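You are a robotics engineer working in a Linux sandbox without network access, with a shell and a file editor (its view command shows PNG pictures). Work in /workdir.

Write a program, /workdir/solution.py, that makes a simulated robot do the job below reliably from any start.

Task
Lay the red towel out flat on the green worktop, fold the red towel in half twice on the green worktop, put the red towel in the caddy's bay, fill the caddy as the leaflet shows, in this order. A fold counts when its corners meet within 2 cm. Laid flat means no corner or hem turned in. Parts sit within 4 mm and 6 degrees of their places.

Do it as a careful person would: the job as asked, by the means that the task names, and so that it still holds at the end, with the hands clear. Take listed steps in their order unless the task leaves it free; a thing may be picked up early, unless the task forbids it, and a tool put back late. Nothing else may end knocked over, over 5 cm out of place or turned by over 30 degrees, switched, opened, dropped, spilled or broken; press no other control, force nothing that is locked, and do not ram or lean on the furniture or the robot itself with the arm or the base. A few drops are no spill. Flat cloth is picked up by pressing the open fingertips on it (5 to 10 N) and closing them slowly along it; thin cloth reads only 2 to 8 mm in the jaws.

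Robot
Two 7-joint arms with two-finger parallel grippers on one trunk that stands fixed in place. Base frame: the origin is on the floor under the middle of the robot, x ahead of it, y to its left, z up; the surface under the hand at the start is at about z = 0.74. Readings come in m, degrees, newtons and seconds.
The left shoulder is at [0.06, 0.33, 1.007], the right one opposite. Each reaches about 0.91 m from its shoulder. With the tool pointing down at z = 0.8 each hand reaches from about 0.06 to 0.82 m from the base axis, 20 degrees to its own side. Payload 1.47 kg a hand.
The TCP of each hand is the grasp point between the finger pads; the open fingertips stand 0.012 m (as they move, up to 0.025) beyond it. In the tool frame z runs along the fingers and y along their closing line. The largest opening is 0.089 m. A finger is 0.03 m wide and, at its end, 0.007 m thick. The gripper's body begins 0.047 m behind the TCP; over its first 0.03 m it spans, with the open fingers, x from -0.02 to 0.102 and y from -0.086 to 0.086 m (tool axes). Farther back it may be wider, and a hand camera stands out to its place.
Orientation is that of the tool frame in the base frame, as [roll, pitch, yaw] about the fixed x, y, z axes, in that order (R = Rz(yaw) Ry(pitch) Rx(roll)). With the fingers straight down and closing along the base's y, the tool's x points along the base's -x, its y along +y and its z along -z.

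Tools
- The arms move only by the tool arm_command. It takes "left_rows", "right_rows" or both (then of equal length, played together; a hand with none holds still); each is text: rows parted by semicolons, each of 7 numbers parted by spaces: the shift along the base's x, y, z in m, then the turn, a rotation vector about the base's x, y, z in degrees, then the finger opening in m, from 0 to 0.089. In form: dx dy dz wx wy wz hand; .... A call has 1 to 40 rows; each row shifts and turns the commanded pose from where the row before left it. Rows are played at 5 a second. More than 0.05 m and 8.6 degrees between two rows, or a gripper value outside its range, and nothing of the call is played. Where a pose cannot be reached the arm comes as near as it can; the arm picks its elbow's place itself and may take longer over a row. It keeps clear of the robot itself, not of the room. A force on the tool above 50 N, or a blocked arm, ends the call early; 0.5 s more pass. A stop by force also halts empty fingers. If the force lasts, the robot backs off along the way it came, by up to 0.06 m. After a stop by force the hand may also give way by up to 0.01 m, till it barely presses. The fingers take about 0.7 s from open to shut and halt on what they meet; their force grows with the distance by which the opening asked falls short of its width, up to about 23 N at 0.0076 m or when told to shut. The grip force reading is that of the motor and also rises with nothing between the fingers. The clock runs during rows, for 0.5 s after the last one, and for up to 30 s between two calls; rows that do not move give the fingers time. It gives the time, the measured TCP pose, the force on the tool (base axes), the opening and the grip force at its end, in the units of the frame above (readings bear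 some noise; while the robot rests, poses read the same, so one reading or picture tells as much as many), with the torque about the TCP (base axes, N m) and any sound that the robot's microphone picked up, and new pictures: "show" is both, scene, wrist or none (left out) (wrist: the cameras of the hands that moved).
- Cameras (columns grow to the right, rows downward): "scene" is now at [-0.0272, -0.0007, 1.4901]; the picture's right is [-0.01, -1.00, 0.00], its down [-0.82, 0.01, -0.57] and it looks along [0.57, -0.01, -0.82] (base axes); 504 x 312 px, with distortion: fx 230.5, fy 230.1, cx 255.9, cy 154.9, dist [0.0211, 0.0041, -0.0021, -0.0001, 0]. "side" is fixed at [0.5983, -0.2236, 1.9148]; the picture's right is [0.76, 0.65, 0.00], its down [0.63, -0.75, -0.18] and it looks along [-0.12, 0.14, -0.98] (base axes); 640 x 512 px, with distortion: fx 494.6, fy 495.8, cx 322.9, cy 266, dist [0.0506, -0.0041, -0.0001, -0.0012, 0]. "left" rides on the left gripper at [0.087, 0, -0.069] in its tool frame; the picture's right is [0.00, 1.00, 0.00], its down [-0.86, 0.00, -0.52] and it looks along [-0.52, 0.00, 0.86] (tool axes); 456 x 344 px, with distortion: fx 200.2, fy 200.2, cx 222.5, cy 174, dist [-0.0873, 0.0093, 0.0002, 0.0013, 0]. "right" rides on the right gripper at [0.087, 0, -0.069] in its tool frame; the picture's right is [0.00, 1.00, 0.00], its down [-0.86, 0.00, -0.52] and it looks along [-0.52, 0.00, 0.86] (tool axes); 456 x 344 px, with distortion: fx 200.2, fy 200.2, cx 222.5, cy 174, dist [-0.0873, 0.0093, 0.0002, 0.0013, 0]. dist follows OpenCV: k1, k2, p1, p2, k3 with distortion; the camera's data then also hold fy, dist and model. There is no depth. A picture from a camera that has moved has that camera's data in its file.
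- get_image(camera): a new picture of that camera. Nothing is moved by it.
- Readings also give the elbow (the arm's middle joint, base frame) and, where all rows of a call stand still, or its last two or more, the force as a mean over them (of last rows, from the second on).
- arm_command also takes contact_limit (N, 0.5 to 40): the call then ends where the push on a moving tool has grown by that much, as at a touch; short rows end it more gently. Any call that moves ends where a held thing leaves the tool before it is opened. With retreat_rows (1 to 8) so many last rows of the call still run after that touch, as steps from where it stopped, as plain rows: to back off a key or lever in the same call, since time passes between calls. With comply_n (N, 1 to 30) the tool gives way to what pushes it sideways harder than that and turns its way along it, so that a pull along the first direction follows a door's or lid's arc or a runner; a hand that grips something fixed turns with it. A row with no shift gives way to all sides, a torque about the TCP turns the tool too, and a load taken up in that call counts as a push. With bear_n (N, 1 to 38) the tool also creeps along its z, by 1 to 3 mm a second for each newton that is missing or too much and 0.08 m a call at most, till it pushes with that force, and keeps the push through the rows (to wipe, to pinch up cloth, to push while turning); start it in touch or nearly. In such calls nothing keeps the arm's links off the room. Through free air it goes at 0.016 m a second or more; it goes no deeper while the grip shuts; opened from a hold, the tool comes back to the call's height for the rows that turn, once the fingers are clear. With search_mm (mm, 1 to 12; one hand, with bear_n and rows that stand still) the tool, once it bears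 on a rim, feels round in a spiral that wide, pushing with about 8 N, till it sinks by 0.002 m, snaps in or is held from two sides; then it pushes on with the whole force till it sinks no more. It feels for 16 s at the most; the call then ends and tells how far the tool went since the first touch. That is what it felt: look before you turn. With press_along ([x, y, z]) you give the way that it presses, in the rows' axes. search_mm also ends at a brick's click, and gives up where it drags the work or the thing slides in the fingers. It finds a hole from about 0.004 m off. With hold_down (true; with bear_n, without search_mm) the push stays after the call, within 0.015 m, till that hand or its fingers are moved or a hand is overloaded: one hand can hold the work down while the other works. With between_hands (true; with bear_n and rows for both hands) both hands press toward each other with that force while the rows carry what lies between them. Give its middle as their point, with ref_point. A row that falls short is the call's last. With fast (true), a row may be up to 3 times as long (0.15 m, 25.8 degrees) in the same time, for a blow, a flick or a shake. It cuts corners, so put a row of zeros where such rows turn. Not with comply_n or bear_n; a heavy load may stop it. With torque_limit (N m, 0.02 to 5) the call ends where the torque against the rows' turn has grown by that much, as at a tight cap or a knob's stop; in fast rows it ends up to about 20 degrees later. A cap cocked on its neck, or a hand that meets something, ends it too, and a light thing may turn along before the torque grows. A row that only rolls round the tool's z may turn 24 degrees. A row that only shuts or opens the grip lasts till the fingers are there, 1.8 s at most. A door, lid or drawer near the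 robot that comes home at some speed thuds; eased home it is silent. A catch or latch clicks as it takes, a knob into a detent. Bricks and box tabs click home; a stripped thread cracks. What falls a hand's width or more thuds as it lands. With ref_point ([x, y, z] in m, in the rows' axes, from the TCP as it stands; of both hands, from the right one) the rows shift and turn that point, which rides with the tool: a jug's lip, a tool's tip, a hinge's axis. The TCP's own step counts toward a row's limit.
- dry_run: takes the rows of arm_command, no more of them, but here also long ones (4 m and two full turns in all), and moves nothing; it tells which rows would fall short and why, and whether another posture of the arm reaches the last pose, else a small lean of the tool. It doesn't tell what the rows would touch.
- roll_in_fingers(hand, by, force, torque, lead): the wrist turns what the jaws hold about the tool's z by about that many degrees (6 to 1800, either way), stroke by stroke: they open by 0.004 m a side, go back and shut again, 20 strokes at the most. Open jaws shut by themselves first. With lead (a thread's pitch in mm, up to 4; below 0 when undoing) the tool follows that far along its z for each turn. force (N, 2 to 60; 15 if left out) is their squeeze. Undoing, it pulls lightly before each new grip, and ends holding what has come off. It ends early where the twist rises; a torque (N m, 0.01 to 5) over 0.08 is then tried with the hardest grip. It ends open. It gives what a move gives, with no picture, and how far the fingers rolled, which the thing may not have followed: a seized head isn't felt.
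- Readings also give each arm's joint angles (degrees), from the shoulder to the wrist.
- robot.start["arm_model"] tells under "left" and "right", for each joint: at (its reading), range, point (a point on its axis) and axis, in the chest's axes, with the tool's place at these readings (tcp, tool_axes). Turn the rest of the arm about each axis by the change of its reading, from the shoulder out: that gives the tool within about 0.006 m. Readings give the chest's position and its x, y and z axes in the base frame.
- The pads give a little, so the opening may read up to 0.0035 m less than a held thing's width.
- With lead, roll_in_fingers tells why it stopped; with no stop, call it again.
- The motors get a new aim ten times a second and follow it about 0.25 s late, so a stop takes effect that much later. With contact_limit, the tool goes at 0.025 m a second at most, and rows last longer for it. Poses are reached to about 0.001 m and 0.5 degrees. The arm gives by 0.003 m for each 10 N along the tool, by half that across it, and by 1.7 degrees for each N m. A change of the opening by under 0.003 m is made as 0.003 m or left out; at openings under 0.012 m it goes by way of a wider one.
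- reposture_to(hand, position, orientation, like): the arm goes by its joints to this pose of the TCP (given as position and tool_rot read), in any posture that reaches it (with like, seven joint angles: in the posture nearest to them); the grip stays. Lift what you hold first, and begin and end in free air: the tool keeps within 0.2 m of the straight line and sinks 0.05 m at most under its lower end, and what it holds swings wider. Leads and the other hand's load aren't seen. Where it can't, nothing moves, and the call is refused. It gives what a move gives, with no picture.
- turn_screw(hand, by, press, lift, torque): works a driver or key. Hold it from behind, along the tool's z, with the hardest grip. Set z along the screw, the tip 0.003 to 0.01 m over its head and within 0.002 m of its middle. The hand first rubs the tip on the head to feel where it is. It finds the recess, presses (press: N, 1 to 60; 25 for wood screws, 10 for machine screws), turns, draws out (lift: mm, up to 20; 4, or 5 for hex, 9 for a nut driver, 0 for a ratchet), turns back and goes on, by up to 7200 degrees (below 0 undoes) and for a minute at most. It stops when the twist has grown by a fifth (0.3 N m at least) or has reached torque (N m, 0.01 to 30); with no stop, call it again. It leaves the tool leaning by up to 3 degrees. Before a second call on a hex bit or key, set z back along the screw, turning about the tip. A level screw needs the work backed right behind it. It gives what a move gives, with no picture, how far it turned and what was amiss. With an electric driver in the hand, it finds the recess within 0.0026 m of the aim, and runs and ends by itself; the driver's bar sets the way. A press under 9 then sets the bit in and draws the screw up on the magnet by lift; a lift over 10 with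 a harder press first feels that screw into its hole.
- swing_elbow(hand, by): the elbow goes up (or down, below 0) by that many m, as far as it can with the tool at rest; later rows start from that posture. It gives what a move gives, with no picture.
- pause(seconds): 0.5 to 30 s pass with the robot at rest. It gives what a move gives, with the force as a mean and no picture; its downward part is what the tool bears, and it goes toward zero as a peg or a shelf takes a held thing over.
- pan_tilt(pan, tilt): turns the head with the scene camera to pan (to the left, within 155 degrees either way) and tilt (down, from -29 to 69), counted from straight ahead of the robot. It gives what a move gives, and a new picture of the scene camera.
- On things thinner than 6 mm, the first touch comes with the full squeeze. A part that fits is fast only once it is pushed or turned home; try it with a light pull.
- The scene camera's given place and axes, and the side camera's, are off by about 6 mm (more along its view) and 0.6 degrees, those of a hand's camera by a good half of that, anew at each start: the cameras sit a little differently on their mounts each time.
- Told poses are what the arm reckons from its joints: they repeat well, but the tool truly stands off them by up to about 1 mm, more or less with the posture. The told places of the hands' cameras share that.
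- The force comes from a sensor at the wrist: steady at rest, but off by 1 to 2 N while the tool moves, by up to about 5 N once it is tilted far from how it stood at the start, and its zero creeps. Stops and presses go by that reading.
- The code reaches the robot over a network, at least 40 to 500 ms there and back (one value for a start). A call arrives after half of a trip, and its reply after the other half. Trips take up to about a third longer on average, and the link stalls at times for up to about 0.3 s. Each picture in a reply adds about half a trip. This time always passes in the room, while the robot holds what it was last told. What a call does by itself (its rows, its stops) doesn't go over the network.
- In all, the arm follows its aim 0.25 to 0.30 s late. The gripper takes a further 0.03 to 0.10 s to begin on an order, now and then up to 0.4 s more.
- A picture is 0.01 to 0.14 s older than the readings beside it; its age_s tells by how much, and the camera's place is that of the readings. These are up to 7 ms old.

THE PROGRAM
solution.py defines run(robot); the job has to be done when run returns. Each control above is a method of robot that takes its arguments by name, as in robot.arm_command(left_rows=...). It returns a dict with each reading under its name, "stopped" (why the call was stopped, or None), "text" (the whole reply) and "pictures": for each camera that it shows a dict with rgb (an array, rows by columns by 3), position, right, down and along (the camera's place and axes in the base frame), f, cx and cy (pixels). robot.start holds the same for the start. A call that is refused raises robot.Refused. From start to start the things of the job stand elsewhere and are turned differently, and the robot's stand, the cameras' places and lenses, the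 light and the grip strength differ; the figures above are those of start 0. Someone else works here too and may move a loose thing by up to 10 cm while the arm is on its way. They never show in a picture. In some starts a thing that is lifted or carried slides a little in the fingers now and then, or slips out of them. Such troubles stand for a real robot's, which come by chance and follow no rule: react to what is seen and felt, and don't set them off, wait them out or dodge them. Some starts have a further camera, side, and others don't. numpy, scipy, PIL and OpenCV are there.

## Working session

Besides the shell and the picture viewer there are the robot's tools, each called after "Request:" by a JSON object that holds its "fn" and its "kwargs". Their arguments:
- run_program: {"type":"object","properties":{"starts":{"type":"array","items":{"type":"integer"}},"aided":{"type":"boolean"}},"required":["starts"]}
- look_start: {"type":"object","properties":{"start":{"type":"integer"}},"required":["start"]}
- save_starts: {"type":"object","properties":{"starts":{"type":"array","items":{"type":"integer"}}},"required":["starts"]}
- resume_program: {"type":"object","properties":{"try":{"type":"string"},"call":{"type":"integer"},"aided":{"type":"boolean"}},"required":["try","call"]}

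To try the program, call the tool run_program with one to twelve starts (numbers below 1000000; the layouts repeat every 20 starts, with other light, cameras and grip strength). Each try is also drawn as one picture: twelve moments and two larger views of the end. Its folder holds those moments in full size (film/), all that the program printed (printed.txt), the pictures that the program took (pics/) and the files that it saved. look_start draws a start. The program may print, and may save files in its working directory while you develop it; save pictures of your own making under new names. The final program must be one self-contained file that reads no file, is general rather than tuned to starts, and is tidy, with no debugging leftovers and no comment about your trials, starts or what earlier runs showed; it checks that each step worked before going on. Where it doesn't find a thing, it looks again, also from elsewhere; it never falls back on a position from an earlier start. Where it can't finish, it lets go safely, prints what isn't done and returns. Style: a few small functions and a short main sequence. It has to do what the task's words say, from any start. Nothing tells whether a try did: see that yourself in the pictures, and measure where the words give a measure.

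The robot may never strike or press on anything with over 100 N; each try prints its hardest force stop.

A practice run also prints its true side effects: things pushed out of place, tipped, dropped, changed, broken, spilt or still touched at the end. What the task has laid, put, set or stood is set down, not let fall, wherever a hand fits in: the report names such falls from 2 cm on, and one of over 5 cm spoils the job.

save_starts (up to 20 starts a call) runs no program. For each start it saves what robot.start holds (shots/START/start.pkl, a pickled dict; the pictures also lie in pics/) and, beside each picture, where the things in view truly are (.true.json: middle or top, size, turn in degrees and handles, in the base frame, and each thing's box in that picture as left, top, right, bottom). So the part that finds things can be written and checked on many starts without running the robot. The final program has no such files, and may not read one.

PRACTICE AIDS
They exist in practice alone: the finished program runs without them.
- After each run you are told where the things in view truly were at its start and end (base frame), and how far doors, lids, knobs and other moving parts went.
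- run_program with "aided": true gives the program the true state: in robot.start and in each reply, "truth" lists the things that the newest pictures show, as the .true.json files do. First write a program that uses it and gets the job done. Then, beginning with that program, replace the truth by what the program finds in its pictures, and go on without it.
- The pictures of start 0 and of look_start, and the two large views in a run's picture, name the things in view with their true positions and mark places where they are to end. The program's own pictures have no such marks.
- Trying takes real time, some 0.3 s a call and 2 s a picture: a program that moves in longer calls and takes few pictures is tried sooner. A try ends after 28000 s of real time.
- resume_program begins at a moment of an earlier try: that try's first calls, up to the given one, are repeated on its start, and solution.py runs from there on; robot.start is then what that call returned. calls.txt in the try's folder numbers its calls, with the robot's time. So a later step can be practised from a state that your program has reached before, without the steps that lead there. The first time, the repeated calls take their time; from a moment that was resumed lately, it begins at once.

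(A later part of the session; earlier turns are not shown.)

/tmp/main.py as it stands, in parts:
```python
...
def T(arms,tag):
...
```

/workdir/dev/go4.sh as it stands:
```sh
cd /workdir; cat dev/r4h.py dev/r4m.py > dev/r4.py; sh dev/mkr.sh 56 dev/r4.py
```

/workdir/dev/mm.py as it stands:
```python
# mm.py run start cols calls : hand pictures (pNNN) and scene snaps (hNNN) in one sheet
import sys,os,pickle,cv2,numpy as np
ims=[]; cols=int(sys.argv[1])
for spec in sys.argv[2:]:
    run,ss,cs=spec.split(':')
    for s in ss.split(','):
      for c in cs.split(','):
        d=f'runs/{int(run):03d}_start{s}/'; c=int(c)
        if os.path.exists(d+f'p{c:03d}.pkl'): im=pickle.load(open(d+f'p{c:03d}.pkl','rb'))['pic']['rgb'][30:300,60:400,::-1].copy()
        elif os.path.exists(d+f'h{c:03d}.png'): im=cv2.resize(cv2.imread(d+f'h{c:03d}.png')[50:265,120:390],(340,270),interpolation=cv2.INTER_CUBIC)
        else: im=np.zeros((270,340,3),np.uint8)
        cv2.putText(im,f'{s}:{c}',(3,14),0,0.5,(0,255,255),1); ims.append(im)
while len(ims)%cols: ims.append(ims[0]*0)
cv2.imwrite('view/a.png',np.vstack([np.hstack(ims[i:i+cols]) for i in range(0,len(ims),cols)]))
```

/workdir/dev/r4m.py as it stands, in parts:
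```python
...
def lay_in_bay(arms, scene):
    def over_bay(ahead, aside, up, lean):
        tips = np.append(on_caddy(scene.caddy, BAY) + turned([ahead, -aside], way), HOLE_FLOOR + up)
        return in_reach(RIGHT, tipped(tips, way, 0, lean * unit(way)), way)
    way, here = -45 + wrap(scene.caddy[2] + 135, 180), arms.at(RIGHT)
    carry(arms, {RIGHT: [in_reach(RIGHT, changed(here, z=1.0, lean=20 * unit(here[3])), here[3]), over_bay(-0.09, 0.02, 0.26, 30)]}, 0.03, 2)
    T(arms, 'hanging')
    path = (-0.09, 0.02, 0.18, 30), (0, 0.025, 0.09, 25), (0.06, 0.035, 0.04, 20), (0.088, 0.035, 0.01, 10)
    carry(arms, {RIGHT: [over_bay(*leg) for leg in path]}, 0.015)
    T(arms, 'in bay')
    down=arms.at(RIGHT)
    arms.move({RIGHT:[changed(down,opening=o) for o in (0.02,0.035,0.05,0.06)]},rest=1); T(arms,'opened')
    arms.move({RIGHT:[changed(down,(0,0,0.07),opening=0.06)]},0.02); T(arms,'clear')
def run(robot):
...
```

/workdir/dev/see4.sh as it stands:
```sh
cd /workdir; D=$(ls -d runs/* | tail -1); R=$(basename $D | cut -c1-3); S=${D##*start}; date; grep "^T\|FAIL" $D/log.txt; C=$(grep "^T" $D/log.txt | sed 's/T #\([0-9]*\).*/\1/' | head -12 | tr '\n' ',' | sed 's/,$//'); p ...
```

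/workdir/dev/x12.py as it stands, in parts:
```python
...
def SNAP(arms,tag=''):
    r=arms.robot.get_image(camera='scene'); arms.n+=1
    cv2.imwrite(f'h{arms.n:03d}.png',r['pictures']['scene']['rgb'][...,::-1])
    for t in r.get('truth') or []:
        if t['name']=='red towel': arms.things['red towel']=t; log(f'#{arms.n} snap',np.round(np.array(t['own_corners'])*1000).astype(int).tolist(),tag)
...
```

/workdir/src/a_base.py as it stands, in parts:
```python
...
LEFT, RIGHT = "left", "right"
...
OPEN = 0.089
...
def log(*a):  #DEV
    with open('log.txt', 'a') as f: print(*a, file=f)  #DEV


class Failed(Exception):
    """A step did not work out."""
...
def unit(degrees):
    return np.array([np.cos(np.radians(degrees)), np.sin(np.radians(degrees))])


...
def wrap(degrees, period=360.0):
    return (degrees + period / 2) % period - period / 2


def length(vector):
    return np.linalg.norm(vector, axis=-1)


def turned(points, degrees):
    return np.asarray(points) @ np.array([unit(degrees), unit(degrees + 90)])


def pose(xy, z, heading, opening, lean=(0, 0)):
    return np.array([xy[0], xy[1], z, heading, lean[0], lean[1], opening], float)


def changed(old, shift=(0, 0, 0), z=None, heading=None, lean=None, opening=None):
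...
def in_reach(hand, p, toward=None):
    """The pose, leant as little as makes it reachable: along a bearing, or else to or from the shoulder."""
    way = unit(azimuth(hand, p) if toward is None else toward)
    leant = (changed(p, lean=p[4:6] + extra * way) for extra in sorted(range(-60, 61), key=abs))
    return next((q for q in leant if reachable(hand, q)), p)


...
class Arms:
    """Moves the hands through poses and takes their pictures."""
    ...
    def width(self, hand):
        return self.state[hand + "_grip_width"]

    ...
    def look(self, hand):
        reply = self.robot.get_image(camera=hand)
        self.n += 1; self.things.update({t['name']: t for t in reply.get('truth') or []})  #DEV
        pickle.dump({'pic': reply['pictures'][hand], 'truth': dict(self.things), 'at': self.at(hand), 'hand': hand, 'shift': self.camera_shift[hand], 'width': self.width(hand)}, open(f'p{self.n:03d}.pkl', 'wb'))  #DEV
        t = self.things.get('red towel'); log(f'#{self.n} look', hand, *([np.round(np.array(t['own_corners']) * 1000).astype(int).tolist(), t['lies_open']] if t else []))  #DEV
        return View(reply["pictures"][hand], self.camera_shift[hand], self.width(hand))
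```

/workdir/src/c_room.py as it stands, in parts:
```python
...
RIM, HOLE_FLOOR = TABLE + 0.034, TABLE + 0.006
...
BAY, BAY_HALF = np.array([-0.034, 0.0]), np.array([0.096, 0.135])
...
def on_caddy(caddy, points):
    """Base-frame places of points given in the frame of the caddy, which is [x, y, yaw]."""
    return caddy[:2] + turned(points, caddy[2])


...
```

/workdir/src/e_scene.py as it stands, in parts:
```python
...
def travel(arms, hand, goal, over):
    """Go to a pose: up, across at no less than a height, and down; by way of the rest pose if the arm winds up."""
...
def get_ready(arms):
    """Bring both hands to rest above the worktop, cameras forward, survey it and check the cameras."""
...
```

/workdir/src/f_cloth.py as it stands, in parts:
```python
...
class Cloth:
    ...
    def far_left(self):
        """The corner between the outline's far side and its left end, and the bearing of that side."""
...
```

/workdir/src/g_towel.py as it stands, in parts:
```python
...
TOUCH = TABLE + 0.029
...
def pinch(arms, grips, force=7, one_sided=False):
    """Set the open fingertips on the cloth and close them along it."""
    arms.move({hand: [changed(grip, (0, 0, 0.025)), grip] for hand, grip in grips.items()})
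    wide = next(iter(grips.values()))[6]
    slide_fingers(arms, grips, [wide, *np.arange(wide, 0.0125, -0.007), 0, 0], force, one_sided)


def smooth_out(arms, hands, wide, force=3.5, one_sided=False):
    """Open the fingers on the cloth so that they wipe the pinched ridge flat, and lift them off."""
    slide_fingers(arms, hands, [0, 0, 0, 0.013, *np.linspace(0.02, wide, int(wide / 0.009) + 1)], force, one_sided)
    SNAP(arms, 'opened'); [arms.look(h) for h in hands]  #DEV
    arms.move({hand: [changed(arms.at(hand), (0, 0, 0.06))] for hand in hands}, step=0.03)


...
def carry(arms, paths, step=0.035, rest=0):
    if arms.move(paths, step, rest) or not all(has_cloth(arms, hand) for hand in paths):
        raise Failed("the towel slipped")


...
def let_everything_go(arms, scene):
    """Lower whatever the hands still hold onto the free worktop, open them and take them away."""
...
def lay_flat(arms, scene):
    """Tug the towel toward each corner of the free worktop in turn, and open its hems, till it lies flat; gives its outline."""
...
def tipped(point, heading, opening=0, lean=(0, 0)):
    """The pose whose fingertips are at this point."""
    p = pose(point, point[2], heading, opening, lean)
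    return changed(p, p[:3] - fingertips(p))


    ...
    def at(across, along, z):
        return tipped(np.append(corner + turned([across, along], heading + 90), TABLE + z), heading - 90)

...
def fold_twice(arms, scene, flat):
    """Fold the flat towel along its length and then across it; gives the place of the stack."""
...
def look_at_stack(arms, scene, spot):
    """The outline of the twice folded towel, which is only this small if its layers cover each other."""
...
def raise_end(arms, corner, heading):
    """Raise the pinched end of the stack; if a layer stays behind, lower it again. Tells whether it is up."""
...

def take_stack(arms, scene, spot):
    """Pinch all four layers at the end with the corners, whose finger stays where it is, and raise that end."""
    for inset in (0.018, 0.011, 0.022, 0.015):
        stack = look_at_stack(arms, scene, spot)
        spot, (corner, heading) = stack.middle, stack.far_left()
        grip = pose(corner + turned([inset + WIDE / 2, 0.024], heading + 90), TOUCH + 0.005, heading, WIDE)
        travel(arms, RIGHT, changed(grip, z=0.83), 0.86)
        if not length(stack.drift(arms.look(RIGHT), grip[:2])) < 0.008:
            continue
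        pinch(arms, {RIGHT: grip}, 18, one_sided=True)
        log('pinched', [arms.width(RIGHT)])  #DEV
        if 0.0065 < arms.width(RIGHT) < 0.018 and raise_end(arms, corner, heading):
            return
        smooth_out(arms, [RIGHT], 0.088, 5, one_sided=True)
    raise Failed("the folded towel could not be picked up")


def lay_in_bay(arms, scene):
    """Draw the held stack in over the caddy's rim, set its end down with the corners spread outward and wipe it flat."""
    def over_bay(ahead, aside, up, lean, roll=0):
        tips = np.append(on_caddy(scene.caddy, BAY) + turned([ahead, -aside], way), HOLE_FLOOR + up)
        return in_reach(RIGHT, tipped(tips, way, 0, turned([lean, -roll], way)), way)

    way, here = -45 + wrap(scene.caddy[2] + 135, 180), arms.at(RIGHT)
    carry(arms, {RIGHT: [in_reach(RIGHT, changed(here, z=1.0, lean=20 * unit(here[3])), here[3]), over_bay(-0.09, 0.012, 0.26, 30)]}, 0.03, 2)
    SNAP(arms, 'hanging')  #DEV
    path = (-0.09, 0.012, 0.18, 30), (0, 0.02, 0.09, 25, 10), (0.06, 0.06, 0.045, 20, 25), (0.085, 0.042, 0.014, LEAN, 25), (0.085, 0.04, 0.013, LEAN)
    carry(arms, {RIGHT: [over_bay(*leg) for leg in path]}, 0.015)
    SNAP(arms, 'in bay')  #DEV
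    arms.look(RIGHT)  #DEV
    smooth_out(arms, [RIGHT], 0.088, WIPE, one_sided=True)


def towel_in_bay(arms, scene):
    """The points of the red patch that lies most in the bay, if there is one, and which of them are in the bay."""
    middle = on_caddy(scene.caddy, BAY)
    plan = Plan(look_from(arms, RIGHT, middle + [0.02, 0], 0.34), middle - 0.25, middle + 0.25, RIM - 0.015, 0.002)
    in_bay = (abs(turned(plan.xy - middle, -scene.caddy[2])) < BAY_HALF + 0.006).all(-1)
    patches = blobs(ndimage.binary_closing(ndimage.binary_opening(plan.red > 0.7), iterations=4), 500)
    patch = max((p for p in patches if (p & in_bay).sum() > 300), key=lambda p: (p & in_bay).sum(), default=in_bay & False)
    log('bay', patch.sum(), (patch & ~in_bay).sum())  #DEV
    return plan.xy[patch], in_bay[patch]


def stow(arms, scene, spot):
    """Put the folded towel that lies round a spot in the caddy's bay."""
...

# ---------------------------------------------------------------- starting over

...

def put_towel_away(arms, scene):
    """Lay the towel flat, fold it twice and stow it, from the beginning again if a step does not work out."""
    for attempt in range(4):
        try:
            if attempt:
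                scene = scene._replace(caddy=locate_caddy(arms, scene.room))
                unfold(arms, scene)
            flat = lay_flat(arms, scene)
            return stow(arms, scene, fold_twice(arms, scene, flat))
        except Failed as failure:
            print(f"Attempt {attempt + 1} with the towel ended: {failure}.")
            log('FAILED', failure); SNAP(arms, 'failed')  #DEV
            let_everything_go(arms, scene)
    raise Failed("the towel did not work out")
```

```bash
cd /workdir; cat src/f_cloth.py src/z_main.py; cat dev/m9.py dev/zs.py dev/r4h.py; cat dev/mkr.sh
```

```text
# ---------------------------------------------------------------- seeing the towel

TOWEL_LENGTH, TOWEL_WIDTH, STRIPE_PITCH = 0.45, 0.30, 0.05
Tip = namedtuple("Tip", "xy inward angle blunt bent askew")


class Cloth:
    """The towel's outline on the worktop, as a view shows it, with a point each millimetre."""

    def __init__(self, view, scene):
        room = scene.room
        self.plan = plan = Plan(view, (room.front - 0.06, free_from(scene) - 0.2), (room.front + 0.57, room.left), TABLE + 0.002)
        off_caddy = (abs(turned(plan.xy - scene.caddy[:2], -scene.caddy[2])) > CADDY_HALF + 0.012).any(-1)
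        off_leaflet = (plan.xy[..., 0] < room.leaflet_foot - 0.015) | (plan.xy[..., 1] > room.leaflet_left + 0.03)
        cover = np.exp(plan.light - worktop_nearby(plan, plan.light)) * (plan.red + 1.5 * plan.blue)
        red = ((cover > 0.37) | (plan.red > 0.6)) & ndimage.binary_dilation(plan.red > 0.6, iterations=13)
        red &= off_caddy & off_leaflet & (plan.xy[..., 0] > room.front + 0.004)
        patches = blobs(ndimage.binary_opening(ndimage.binary_closing(red, iterations=2), iterations=2), 1500)
        if not patches:
            raise Failed("the towel was not found")
        self.mask = ndimage.binary_fill_holes(patches[0])
        self.middle, self.area = plan.xy[self.mask].mean(0), self.mask.sum() * plan.step ** 2
        cells = max(cv2.findContours(np.uint8(self.mask), cv2.RETR_EXTERNAL, cv2.CHAIN_APPROX_NONE)[0], key=len)[:, 0, ::-1]
        self.edge = evenly(ndimage.gaussian_filter1d(plan.low + cells * plan.step, 1.5, axis=0, mode="wrap"))
        self.visible = plan.sample(ndimage.binary_erosion(plan.seen, iterations=5) * 1.0, self.edge) > 0.5

    def tips(self):
        """The pointed places of the outline."""
        before, after = (np.roll(self.edge, k, axis=0) - self.edge for k in (25, -25))
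        opening = (bearing(before.T) - bearing(after.T)) % 360
        sharpest = (opening == ndimage.minimum_filter1d(opening, 45, mode="wrap")) & (opening < 140)
        in_view = ndimage.minimum_filter1d(self.visible, 51, mode="wrap")
        return [self.tip_at(index) for index in np.flatnonzero(sharpest & in_view)]

    def tip_at(self, index):
        sides = [self.edge.take(index + way * np.arange(8, 45), axis=0, mode="wrap") for way in (-1, 1)]
        middles = [side.mean(0) for side in sides]
        ways = [np.linalg.svd(side - m)[2][0] for side, m in zip(sides, middles)]
        ways = [way * np.sign(way @ (m - self.edge[index])) for way, m in zip(ways, middles)]
        bent = max(np.std((side - m) @ turned(way, 90)) for side, m, way in zip(sides, middles, ways))
        meeting = middles[0] + ways[0] * np.linalg.lstsq(np.array([ways[0], -ways[1]]).T, middles[1] - middles[0], rcond=None)[0][0]
        near = self.edge.take(index + np.arange(-20, 21), axis=0, mode="wrap")
        angle = (bearing(ways[0]) - bearing(ways[1])) % 360
        inward = bearing(ways[1]) + angle / 2
        xy = near[(near @ unit(inward)).argmin()]
        return Tip(xy, inward, angle, length(near - meeting).min(), bent, self.askew(xy + 0.04 * unit(inward), inward + 45))

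    def askew(self, xy, heading):
        """How little the stripes round a place run along and across a heading, from 0 to 2."""
        near = ndimage.binary_erosion(self.mask & self.plan.seen, iterations=4) & (length(self.plan.xy - xy) < 0.045)
        along, across = np.gradient(self.plan.red)
        slope = (along + 1j * across)[near] * np.exp(-1j * np.radians(heading))
        return 1 - np.sum(abs(slope) ** 2 * np.cos(4 * np.angle(slope))) / (np.sum(abs(slope) ** 2) + 1e-9)

    def frame(self, heading):
        """The bearing, near this one, of a side of the rectangle round the outline, and the outline along and across it."""
        heading += wrap(cv2.minAreaRect(np.float32(self.edge * 1000))[2] - heading, 90)
        return heading, turned(self.edge - self.middle, -heading)

    def lengthwise(self):
        """The bearing, from 0 to 180, of the outline's longer sides."""
        heading, local = self.frame(0)
        return (heading + 90 * np.ptp(local, axis=0).argmax()) % 180

    def thread(self, heading):
        """A map of the distance along the weave in about this direction, read from the stripes that cross it."""
        plain = (self.plan.xy - self.middle) @ unit(heading)
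        inner = ndimage.binary_erosion(self.mask, iterations=3) & self.plan.seen
        wave = np.where(inner, self.plan.red - self.plan.red[inner].mean(), 0) * np.exp(-2j * np.pi * plain / STRIPE_PITCH)
        wave = ndimage.gaussian_filter(wave, 22)
        usual = wave[inner].mean()
        return plain + (np.angle(usual) + np.angle(wave / usual)) * STRIPE_PITCH / (2 * np.pi)

    def sides(self, heading):
        """For the outline's two sides that face against and along a heading: their points and their places on the weave."""
        heading, local = self.frame(heading)
        low, high = local.min(0), local.max(0)
        between = (local[:, 1] > low[1] + 0.035) & (local[:, 1] < high[1] - 0.035)
        sides = [self.edge[between & (way * local[:, 0] > 0)] for way in (-1, 1)]
        thread = self.thread(heading)
        return sides, [self.plan.sample(thread, side) for side in sides], thread

    def is_open(self):
        return self.area > 0.86 * TOWEL_LENGTH * TOWEL_WIDTH

    def turned_in(self, allowed):
        """Where the outline falls most short of a rectangle of the weave that has the towel's size; None if it lies flat."""
        heading = self.lengthwise()
        (_, ends, along), (_, hems, across) = self.sides(heading), self.sides(heading + 90)
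        low = np.array([np.percentile(places[0], 25) for places in (ends, hems)])
        high = np.array([np.percentile(places[1], 75) for places in (ends, hems)])
        full = outline((low + high) / 2 + box(*(high - low) / 2), 100)
        shown = np.stack([self.plan.sample(thread, self.edge) for thread in (along, across)], -1)
        gaps = np.nan_to_num(length(full[:, None] - shown), nan=1)
        worst = gaps[gaps.min(1).argmax()]
        log('flat', round(worst.min() * 1000, 1), high - low)  #DEV
        if worst.min() > allowed or (high - low < [TOWEL_LENGTH - 0.017, TOWEL_WIDTH - 0.017]).any() or not self.visible.all():
            return self.edge[worst.argmin()]
        return None

    def skew(self):
        """How much farther to the left the far corners of the towel's ends lie than their near ones."""
        ends = [turned(end - self.middle, -self.lengthwise()) for end in self.sides(90)[0]]
        return -TOWEL_WIDTH * np.mean([np.polyfit(end[:, 1], end[:, 0], 1)[0] for end in ends])

    def halving_line(self, heading, inset):
        """The ends, so far inside the outline, of the thread in about this direction that halves the cloth."""
        _, ends, thread = self.sides(heading + 90)
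        half = np.mean([np.median(end) for end in ends])
        heading = self.frame(heading)[0]
        inside = [side + way * inset * unit(heading) for side, way in zip(self.sides(heading)[0], (1, -1))]
        return np.array([side[np.argsort(abs(self.plan.sample(thread, side) - half))[:15]].mean(0) for side in inside])

    def margins(self):
        """The places on the weave of the near side and of the right end."""
        return np.array([np.median(self.sides(heading)[1][0]) for heading in (0, 90)])

    def far_left(self):
        """The corner between the outline's far side and its left end, and the bearing of that side."""
        tip, heading = self.edge[(self.edge @ unit(55)).argmax()], 90.0
        for reach in (0.03, 0.012, 0.006):
            across, along = turned(self.edge - tip, -heading - 90).T
            side, end = (abs(across) < reach) & (abs(along - 0.085) < 0.07), (abs(along) < reach) & (abs(across - 0.05) < 0.035)
            if min(side.sum(), end.sum()) < 30:
                raise Failed("the towel's end is out of shape")
            slope, offset = np.polyfit(along[side], across[side], 1)
            tip, heading = tip + turned([offset, np.median(along[end])], heading + 90), heading - np.degrees(slope)
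        return tip, heading

    def drift(self, view, xy):
        """How far a closer view shows the cloth round a place from where this one does; NaN if it is not there."""
        close = Plan(view, xy - 0.08, xy + 0.08, self.plan.z, 0.002)

        def likeness(shift):
            both = np.array([close.red, self.plan.sample(self.plan.red, close.xy - shift)]).reshape(2, -1)
            return np.corrcoef(both[:, np.isfinite(both).all(0)])[0, 1]

        shift = climb(likeness, np.zeros(2), 0.003)
        log('drift', shift * 1000, round(likeness(shift), 2))  #DEV
        return shift if likeness(shift) > 0.7 else np.full(2, np.nan)


def overhang(view, corner, heading, margins):
    """How far a top layer with these margins reaches beyond the sides that leave a corner along and across a heading."""
    plan = Plan(view, corner - 0.2, corner + 0.2, TABLE + 0.006)
    local = turned(plan.xy - corner, -heading)
    window = plan.seen & (abs(local - [0.065, 0.125]) < 0.05).all(-1) & (plan.red > 0.1)
    if window.sum() < 2000:
        raise Failed("the fold did not come to lie on the towel")
    pale = np.maximum(np.median(plan.red[window]) - plan.red[window], 0)
    wave = -pale @ np.exp(-2j * np.pi * local[window] / STRIPE_PITCH)
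    return wrap(np.angle(wave) * STRIPE_PITCH / (2 * np.pi) - margins, STRIPE_PITCH)


def evenly(loop):
    """A closed line with its points a millimetre apart."""
    loop = np.vstack([loop, loop[:1]])
    along = np.append(0, np.cumsum(length(np.diff(loop, axis=0))))
    return np.stack([np.interp(np.arange(0, along[-1], 0.001), along, values) for values in loop.T], -1)


# ---------------------------------------------------------------- the job

def run(robot):
    arms, scene = Arms(robot), None
    to_do = ["lay the towel flat, fold it twice and put it in the bay"] + [f"put the {item.name} in its hole" for item in LEAFLET_ORDER]
    try:
        scene = get_ready(arms)
        put_towel_away(arms, scene)
        to_do.pop(0)
        for index in range(len(LEAFLET_ORDER)):
            fill_hole(arms, scene.room, index)
            to_do.pop(0)
        park(arms, RIGHT)
        print("The job is done.")
    except Failed as failure:
        print(f"Stopped, since {failure}. Not done: {'; '.join(to_do) or 'take the hand away'}.")
        if scene:
            with suppress(Failed):
                let_everything_go(arms, scene)
ORDER=[143,144,145,146,147,148,149,150,152,153,154,156]
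K=ORDER.index(START) if START in ORDER else 0
STRETCH=(3,6)[K%2]; WIDE=(0.075,0.062)[K//2%2]; AHEAD=(0.06,0.092,0.092)[K//4%3]
log('variant',STRETCH,WIDE,AHEAD)
def run(robot):
    arms=Arms(robot); scene=get_ready(arms)
    try:
        flat=lay_flat(arms,scene); stow(arms,scene,fold_twice(arms,scene,flat))
    except Failed as f:
        log('FAILED',f); SNAP(arms,'failed')
import re
TRY,START=map(int,re.findall(r'(\d+)_start(\d+)',os.getcwd())[0])
def SNAP(arms,tag=''):
    r=arms.robot.get_image(camera='scene'); arms.n+=1
    cv2.imwrite(f'h{arms.n:03d}.png',r['pictures']['scene']['rgb'][...,::-1])
    for t in r.get('truth') or []:
        if t['name']=='red towel': arms.things['red towel']=t; log(f'#{arms.n} snap',np.round(np.array(t['own_corners'])*1000).astype(int).tolist(),tag)
import itertools
def T(arms,tag):
    r=arms.robot.get_image(camera='right'); arms.n+=1
    pickle.dump({'pic': r['pictures']['right']}, open(f'p{arms.n:03d}.pkl', 'wb'))
    t=[t for t in r['truth'] if t['name']=='red towel']
    if not t: r=arms.robot.get_image(camera='scene'); t=[t for t in r['truth'] if t['name']=='red towel']
    C=np.array(t[0]['own_corners']); p=arms.at(RIGHT)
    if not hasattr(arms,'order'): arms.order=ORDERS[START]
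    c=C[arms.order]-fingertips(p); c[:,:2]=turned(c[:,:2],90-p[3]); c*=1000
    f=lambda v:','.join(str(int(round(x))) for x in v)
    log(f'T #{arms.n} {tag:8} w{arms.width(RIGHT)*1000:4.1f} z{(fingertips(p)[2]-TABLE)*1000:4.0f}','  '.join(f'{f(x):12}' for x in c),'MAX',round(1000*max(length(a-b) for a,b in itertools.combinations(C,2))))
def SNAP(arms,tag=''): T(arms,tag)
ORDERS={147:[1,0,3,2]}
# mkr.sh run main.py : build with the scenes of an earlier run, for resume_program
python3 - "$1" > /tmp/head.py <<'P'
import sys,glob,re
print('SAVED={')
for d in sorted(glob.glob(f'runs/{int(sys.argv[1]):03d}_start*')):
    t=open(d+'/log.txt').read(); m=re.search(r'Scene\(.*?places=\[\]\)',t,re.S)
    if not m: continue
    sh={h:[float(x)/1000 for x in v.split()] for h,v in re.findall(r'shift (\w+) \[(.*?)\]',t)}
    print(d.split('start')[1],':(',' '.join(m[0].replace('array','np.array').split()),',',sh,'),')
print('''}
import re
TRY,START=map(int,re.findall(r'(\\d+)_start(\\d+)',os.getcwd())[0])
def resume(robot):
    arms=Arms(robot); scene,sh=SAVED[START]; log(scene)
    for h in sh: arms.camera_shift[h]=np.array(sh[h]); log('shift',h,np.array(sh[h])*1000)
    return arms,scene
def HANG(arms):
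    r=arms.robot.get_image(camera='scene'); arms.n+=1
    cv2.imwrite(f'h{arms.n:03d}.png',r['pictures']['scene']['rgb'][...,::-1])''')
P
cat /tmp/head.py "$2" > /tmp/main.py; sh dev/mk.sh /tmp/main.py
```

```bash
cd /workdir; python3 - <<'P'
s=open('dev/r4m.py').read()
a=s.index("    down=arms.at(RIGHT)"); b=s.index("def run(robot)")
s=s[:a]+"""    smooth_out(arms,[RIGHT],0.088,4,True); T(arms,'clear')
"""+s[b:]
s=s.replace("(0.088, 0.035, 0.01, 10)","(0.088, 0.04, 0.008, 8)")
open('dev/r4m.py','w').write(s)
P
sh dev/go4.sh
```

```text
1557 solution.py
```

Request:
{"fn": "resume_program", "kwargs": {"try": "056_start147", "call": 100, "aided": true}}

```text
start 147: the program ran to its end; ended at 293 s after 23 calls; force stops 0; side effects: none; picture: runs/063_start147/film.png
truly, at the start (base frame, m): red towel middle [0.484, 0.405, 0.76], its own corners [[0.425, 0.471, 0.741], [0.392, 0.336, 0.752], [0.519, 0.285, 0.741], [0.594, 0.481, 0.741]], 29% lying open; green worktop top [0.46, 0.05, 0.74], turned 90.0 degrees; caddy's bay top [0.34, -0.209, 0.746], turned -91.0 degrees; barbecue caddy middle [0.339, -0.243, 0.757], turned -91.0 degrees; ketchup bottle middle [0.371, -0.457, 0.818], turned 166.0 degrees; mustard bottle middle [0.236, -0.434, 0.818], turned 91.0 degrees; salt pot middle [0.444, -0.472, 0.781], turned 55.0 degrees; pepper pot middle [0.329, -0.525, 0.781], turned 179.0 degrees; leaflet middle [0.608, -0.285, 0.873], turned -89.0 degrees
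truly, at the end (base frame, m): red towel middle [0.345, -0.22, 0.752], its own corners [[0.456, -0.255, 0.747], [0.449, -0.254, 0.747], [0.451, -0.261, 0.747], [0.45, -0.256, 0.749]], 24% lying open; green worktop top [0.46, 0.05, 0.74], turned 90.0 degrees; caddy's bay top [0.34, -0.209, 0.746], turned -91.0 degrees; barbecue caddy middle [0.339, -0.243, 0.757], turned -91.0 degrees; ketchup bottle middle [0.371, -0.457, 0.818], turned 166.0 degrees; mustard bottle middle [0.236, -0.434, 0.818], turned 91.0 degrees; salt pot middle [0.444, -0.472, 0.781], turned 55.0 degrees; pepper pot middle [0.329, -0.525, 0.781], turned 179.0 degrees; leaflet middle [0.608, -0.285, 0.873], turned -89.0 degrees
```

```bash
cd /workdir; bash dev/see4.sh
```

```text
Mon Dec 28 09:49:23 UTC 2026
T #3 over     w76.1 z  65 34,20,-64     39,24,-63     34,21,-61     40,17,-61    MAX 7
T #7 shut     w10.8 z   4 3,13,-4       4,21,-1       4,18,3        5,18,-3      MAX 9
T #10 up       w10.1 z 105 1,12,-6       1,21,-1       3,18,2        3,18,-3      MAX 10
T #12 hanging  w 7.7 z 261 1,14,-6       2,22,0        3,18,4        3,17,-1      MAX 11
T #15 in bay   w 7.7 z  14 1,14,-5       1,22,2        2,17,5        2,17,0       MAX 11
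T #17 opened   w88.3 z  12 44,21,-5      44,28,-4      45,21,-1      49,22,-4     MAX 8
T #20 clear    w88.3 z  72 47,22,-65     48,29,-65     49,23,-63     54,24,-65    MAX 8
T #23 end      w88.3 z 221 44,135,-214   45,142,-214   46,136,-212   51,137,-214  MAX 8
```

```bash
cd /workdir; cp src/g_towel.py dev/g_towel_063_withredo.py; python3 - <<'P'
s=open('src/g_towel.py').read()
a=s.index("def take_stack"); b=s.index("def towel_in_bay")
s=s[:a]+'''def take_stack(arms, scene, spot):
    """Pinch up the stack's end against a finger that stands by its corners, so that these are clamped too, and raise it."""
    for inset in (0.006, 0.003, 0.008, 0.005):
        stack = look_at_stack(arms, scene, spot)
        spot, (corner, heading) = stack.middle, stack.far_left()
        grip = pose(corner + turned([inset + 0.038, 0.024], heading + 90), TOUCH + 0.002, heading, 0.076)
        travel(arms, RIGHT, changed(grip, z=0.83), 0.86)
        drift = stack.drift(arms.look(RIGHT), grip[:2])
        if not length(drift) < 0.008:
            continue
        pinch(arms, {RIGHT: grip}, 18, one_sided=True)
        log('pinched', [arms.width(RIGHT)]); SNAP(arms, 'shut')  #DEV
        if 0.0065 < arms.width(RIGHT) < 0.018 and raise_end(arms, corner, heading):
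            return
        smooth_out(arms, [RIGHT], OPEN, 4, one_sided=True)
    raise Failed("the folded towel could not be picked up")


def lay_in_bay(arms, scene):
    """Draw the held stack in over the caddy's rim, set its end down and wipe it flat."""
    def over_bay(ahead, aside, up, lean):
        tips = np.append(on_caddy(scene.caddy, BAY) + turned([ahead, -aside], way), HOLE_FLOOR + up)
        return in_reach(RIGHT, tipped(tips, way, 0, lean * unit(way)), way)

    way, here = -45 + wrap(scene.caddy[2] + 135, 180), arms.at(RIGHT)
    carry(arms, {RIGHT: [in_reach(RIGHT, changed(here, z=1.0, lean=20 * unit(here[3])), here[3]), over_bay(-0.09, 0.02, 0.26, 30)]}, 0.03, 2)
    SNAP(arms, 'hanging')  #DEV
    path = (-0.09, 0.02, 0.18, 30), (0, 0.025, 0.09, 25), (0.06, 0.035, 0.04, 20), (0.086, 0.04, 0.008, 8)
    carry(arms, {RIGHT: [over_bay(*leg) for leg in path]}, 0.015)
    SNAP(arms, 'in bay')  #DEV
    arms.look(RIGHT)  #DEV
    smooth_out(arms, [RIGHT], 0.088, 4, one_sided=True)


'''+s[b:]
a=s.index("# ---------------------------------------------------------------- starting over")
s=s[:a]+'''def put_towel_away(arms, scene):
    """Lay the towel flat and fold it twice, from the beginning again if a step does not work out, and stow it."""
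    for _ in range(3):
        flat = lay_flat(arms, scene)
        try:
            spot = fold_twice(arms, scene, flat)
        except Failed as failure:
            print(f"Starting over with the towel, since {failure}.")
            log('FAILED', failure); SNAP(arms, 'failed')  #DEV
            let_everything_go(arms, scene)
        else:
            return stow(arms, scene, spot)
    raise Failed("the towel could not be folded")
'''
s=s.replace("smooth_out(arms, [RIGHT], OPEN, 4, one_sided=True)","smooth_out(arms, [RIGHT], 0.088, 4, one_sided=True)")
open('src/g_towel.py','w').write(s)
P
cat > dev/m9.py <<'P'
def run(robot):
    arms=Arms(robot); scene=get_ready(arms)
    try:
        flat=lay_flat(arms,scene); stow(arms,scene,fold_twice(arms,scene,flat))
    except Failed as f:
        log('FAILED',f); SNAP(arms,'failed')
P
cat dev/zs.py dev/m9.py > dev/x12.py; sh dev/mk.sh dev/x12.py; cat dev/t28.py; cat dev/t36.py; cat dev/t39.py
```

```text
1452 solution.py
# t28.py run [starts] : fold and stow statistics
import sys,re,glob,numpy as np,itertools
run=int(sys.argv[1])
for d in sorted(glob.glob(f'runs/{run:03d}_start*'),key=lambda d:int(d.split('start')[1])):
    if len(sys.argv)>2 and d.split('start')[1] not in sys.argv[2].split(','): continue
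    out=[d.split('start')[1]]; C=None; tugs=0; n=0
    f=lambda v:','.join(str(int(round(x))) for x in v)
    mx=lambda: f'MAX {max(np.linalg.norm(a-b) for a,b in itertools.combinations(C,2)):.0f}'
    for l in open(d+'/log.txt'):
        m=re.match(r'#(\d+) (look \w+|snap) (\[\[.*?\]\])(.*)',l)
        tag=None
        if m:
            C=np.array(eval(m[3])); n=m[1]
            if m[2]=='snap': tag=m[4].strip()
        if l.startswith('draw'): tugs+=1
        if l.startswith('variant'): out.append(l[8:].strip())
        if l.startswith('flat'): out.append('f'+l.split()[1])
        if l.startswith('skew'): out.append('sk'+l.split()[1])
        if l.startswith('scrape'): out.append(f'scrape#{n}')
        if l.startswith('RECOVER'): out.append('REC')
        if l.startswith('FAILED'): out.append(f'#{n} '+l.strip())
        if l.startswith('pinched'): out.append('p'+f(np.array(eval(l[8:]))*1e4))
        if l.startswith('aim'):
            u=(C[2]+C[3]-C[0]-C[1])[:2]; u=u/np.linalg.norm(u)
            out.append(f'tugs{tugs} shear'+f([(C[1]-C[0])[:2]@u,(C[2]-C[3])[:2]@u]))
        nums=[float(x) for x in re.findall(r'-?\d+\.?\d*',l)]
        if l.startswith('widths'): out.append('W'+f(nums))
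        if l.startswith('corner'): out.append(f'\n   #{n} corner {f(nums[:3])} {f((C[1]-C[0])[:2])}|{f((C[2]-C[3])[:2])}')
        if l.startswith('landing'): out.append(f'#{n} [{f(nums[:2])}]>{f(nums[2:])}')
        if l.startswith('left behind'): out.append('LB'+l.split()[2])
        if l.startswith('unfold'): out.append(f'\n   #{n} '+l.strip())
        if l.startswith('shake'): out.append(f'\n   #{n} '+l.strip())
        if l.startswith('bay'): out.append(l.strip())
        if l.startswith('fill'): out.append(l.split()[1][0].upper())
        if l.startswith('stand_up'): out.append(f'#{n} UP')
        if 'left the tool' in l: out.append('SLIP'+l.split()[0])
        if tag=='doubled': out.append(f'F1 {f((C[1]-C[0])[:2])}|{f((C[2]-C[3])[:2])}')
        elif l.startswith('stack'): out.append(f'\n   #{n} stack {f(nums)} {f((C[1]-C[0])[:2])}|{f((C[2]-C[3])[:2])} halves {f(((C[2]+C[3]-C[0]-C[1])/2)[:2])} {mx()}')
        elif l.startswith('stowed'): out.append(f'#{n} stowed {mx()}')
        elif tag: out.append(f'{tag[:3]}{mx()[4:]}')
    print(*out,'| END',mx(),open(d+'/printed.txt').read().strip().split('\n')[-1][:100])
# t36.py runs : first folds in a fixed corner order (near minus far half; left | right), sorted by layout
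import sys,re,glob,numpy as np
f=lambda v:','.join(str(int(round(x))) for x in v)
rows=[]
for run in sys.argv[1:]:
  for d in sorted(glob.glob(f'runs/{int(run):03d}_start*')):
    s=int(d.split('start')[1]); out=[]; on=0; op=None
    for l in open(d+'/log.txt'):
        m=re.match(r'#(\d+) (look \w+|snap) (\[\[.*?\]\])(.*)',l)
        if m: C=np.array(eval(m[3])); op=m[4].strip() if m[2]!='snap' else op
        if l.startswith('aim') and not on:
            on=1; left=np.argsort(-C[:,1]); L=sorted(left[:2],key=lambda i:C[i,0]); R=sorted(left[2:],key=lambda i:C[i,0])
            out.append(f'nearL=c{L[0]} open {op} W {np.linalg.norm(C[L[0]]-C[L[1]]):.0f},{np.linalg.norm(C[R[0]]-C[R[1]]):.0f} z {f(C[L+R,2]-741)}')
        if on==1 and l.startswith('pinched'): out.append('p'+f(np.array(eval(l[8:]))*1e4))
        if on==1 and re.match(r'#\d+ t=',l): w=re.findall(r' w(0\.\d+)',l); last=w if len(w)==2 else last
        if on==1 and m and 'doubled' in m[4]:
            a,b=(C[L[0]]-C[L[1]]),(C[R[0]]-C[R[1]]); worst=max(np.linalg.norm(a),np.linalg.norm(b))
            out.append('w'+f(np.array(last,float)*1e4)+f' F1 {f(a[:2])}|{f(b[:2])}'+(' <<<' if worst>15 else '')); on=2
    if on==2: rows.append((s%20,d[5:],' '.join(out)))
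bad=0
for r in sorted(rows):
    bad+='<<<' in r[2]
    if '<<<' in r[2] or re.search(r'p(\d+,)?([4-9]\d|\d\d\d)\b',r[2]): print(*r)
print(bad,'of',len(rows))
# t39.py runs : corners relative to the outer finger before the stow pinch and to the fingertips when raised
import sys,re,glob,numpy as np,itertools
f=lambda v:','.join(str(int(round(x))) for x in v)
mx=lambda C,k=3:max(np.linalg.norm((a-b)[:k]) for a,b in itertools.combinations(C,2))
def rel(C,p,h):
    a=np.radians(90-h); R=np.array([[np.cos(a),-np.sin(a),0],[np.sin(a),np.cos(a),0],[0,0,1]])
    return (C-p)@R.T
rows=[]
for run in sys.argv[1:]:
  for d in sorted(glob.glob(f'runs/{int(run):03d}_start*')):
    order=None; S=None; hist=[]; pre=None; up=None; bay=None; end=None
    for l in open(d+'/log.txt'):
        m=re.match(r'#(\d+) (look \w+|snap) (\[\[.*?\]\])(.*)',l)
        if m: C=np.array(eval(m[3]),float)
        m=re.match(r'#\d+ t=.*? R \[(.*?)\] \[(.*?)\] F\[.*?\] w([\d.]+)',l)
        if m: hist.append((np.array(m[1].split(),float)*1000,np.array(m[2].split(),float),float(m[3])*1000))
        if l.startswith('aim'):
            left=np.argsort(-C[:,1]); L=sorted(left[:2],key=lambda i:C[i,0]); R=sorted(left[2:],key=lambda i:C[i,0]); order=[L[0],L[1],R[1],R[0]]
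        if l.startswith('stack') and S is None and order: S=C[order]
        if l.startswith('pinched') and ',' not in l and pre is None and S is not None:
            w=eval(l[8:])[0]*1e4; p,a,o=hist[-2]; pre=rel(S,p,a[0]); pre[:,0]-=o/2; wide=o; sh=rel(hist[-1][0],p,a[0])[0]-o/2
        if l.startswith('left behind') and up is None:
            p,a,o=hist[-1]; up=rel(C[order],p-[0,0,25],a[0]); lean=a[1:]
        if 'in bay' in l and bay is None: bay=mx(C)
        if l.startswith('stowed') and end is None: end=mx(C)
    if up is None: continue
    rows.append((pre[:2,0].mean(),f"{d[5:].replace('_start',' '):8} W{wide:.0f} p{w:3.0f} x {f(pre[:,0]):12} y {f(pre[:,1]):12}| up x {f(up[:,0]):14} y {f(up[:,1]):13} z {f(up[:,2]):19}| {mx(S):3.0f} {mx(up):3.0f} {bay or 0:3.0f} {end or 0:3.0f}"))
for r in sorted(rows): print(r[1])
```

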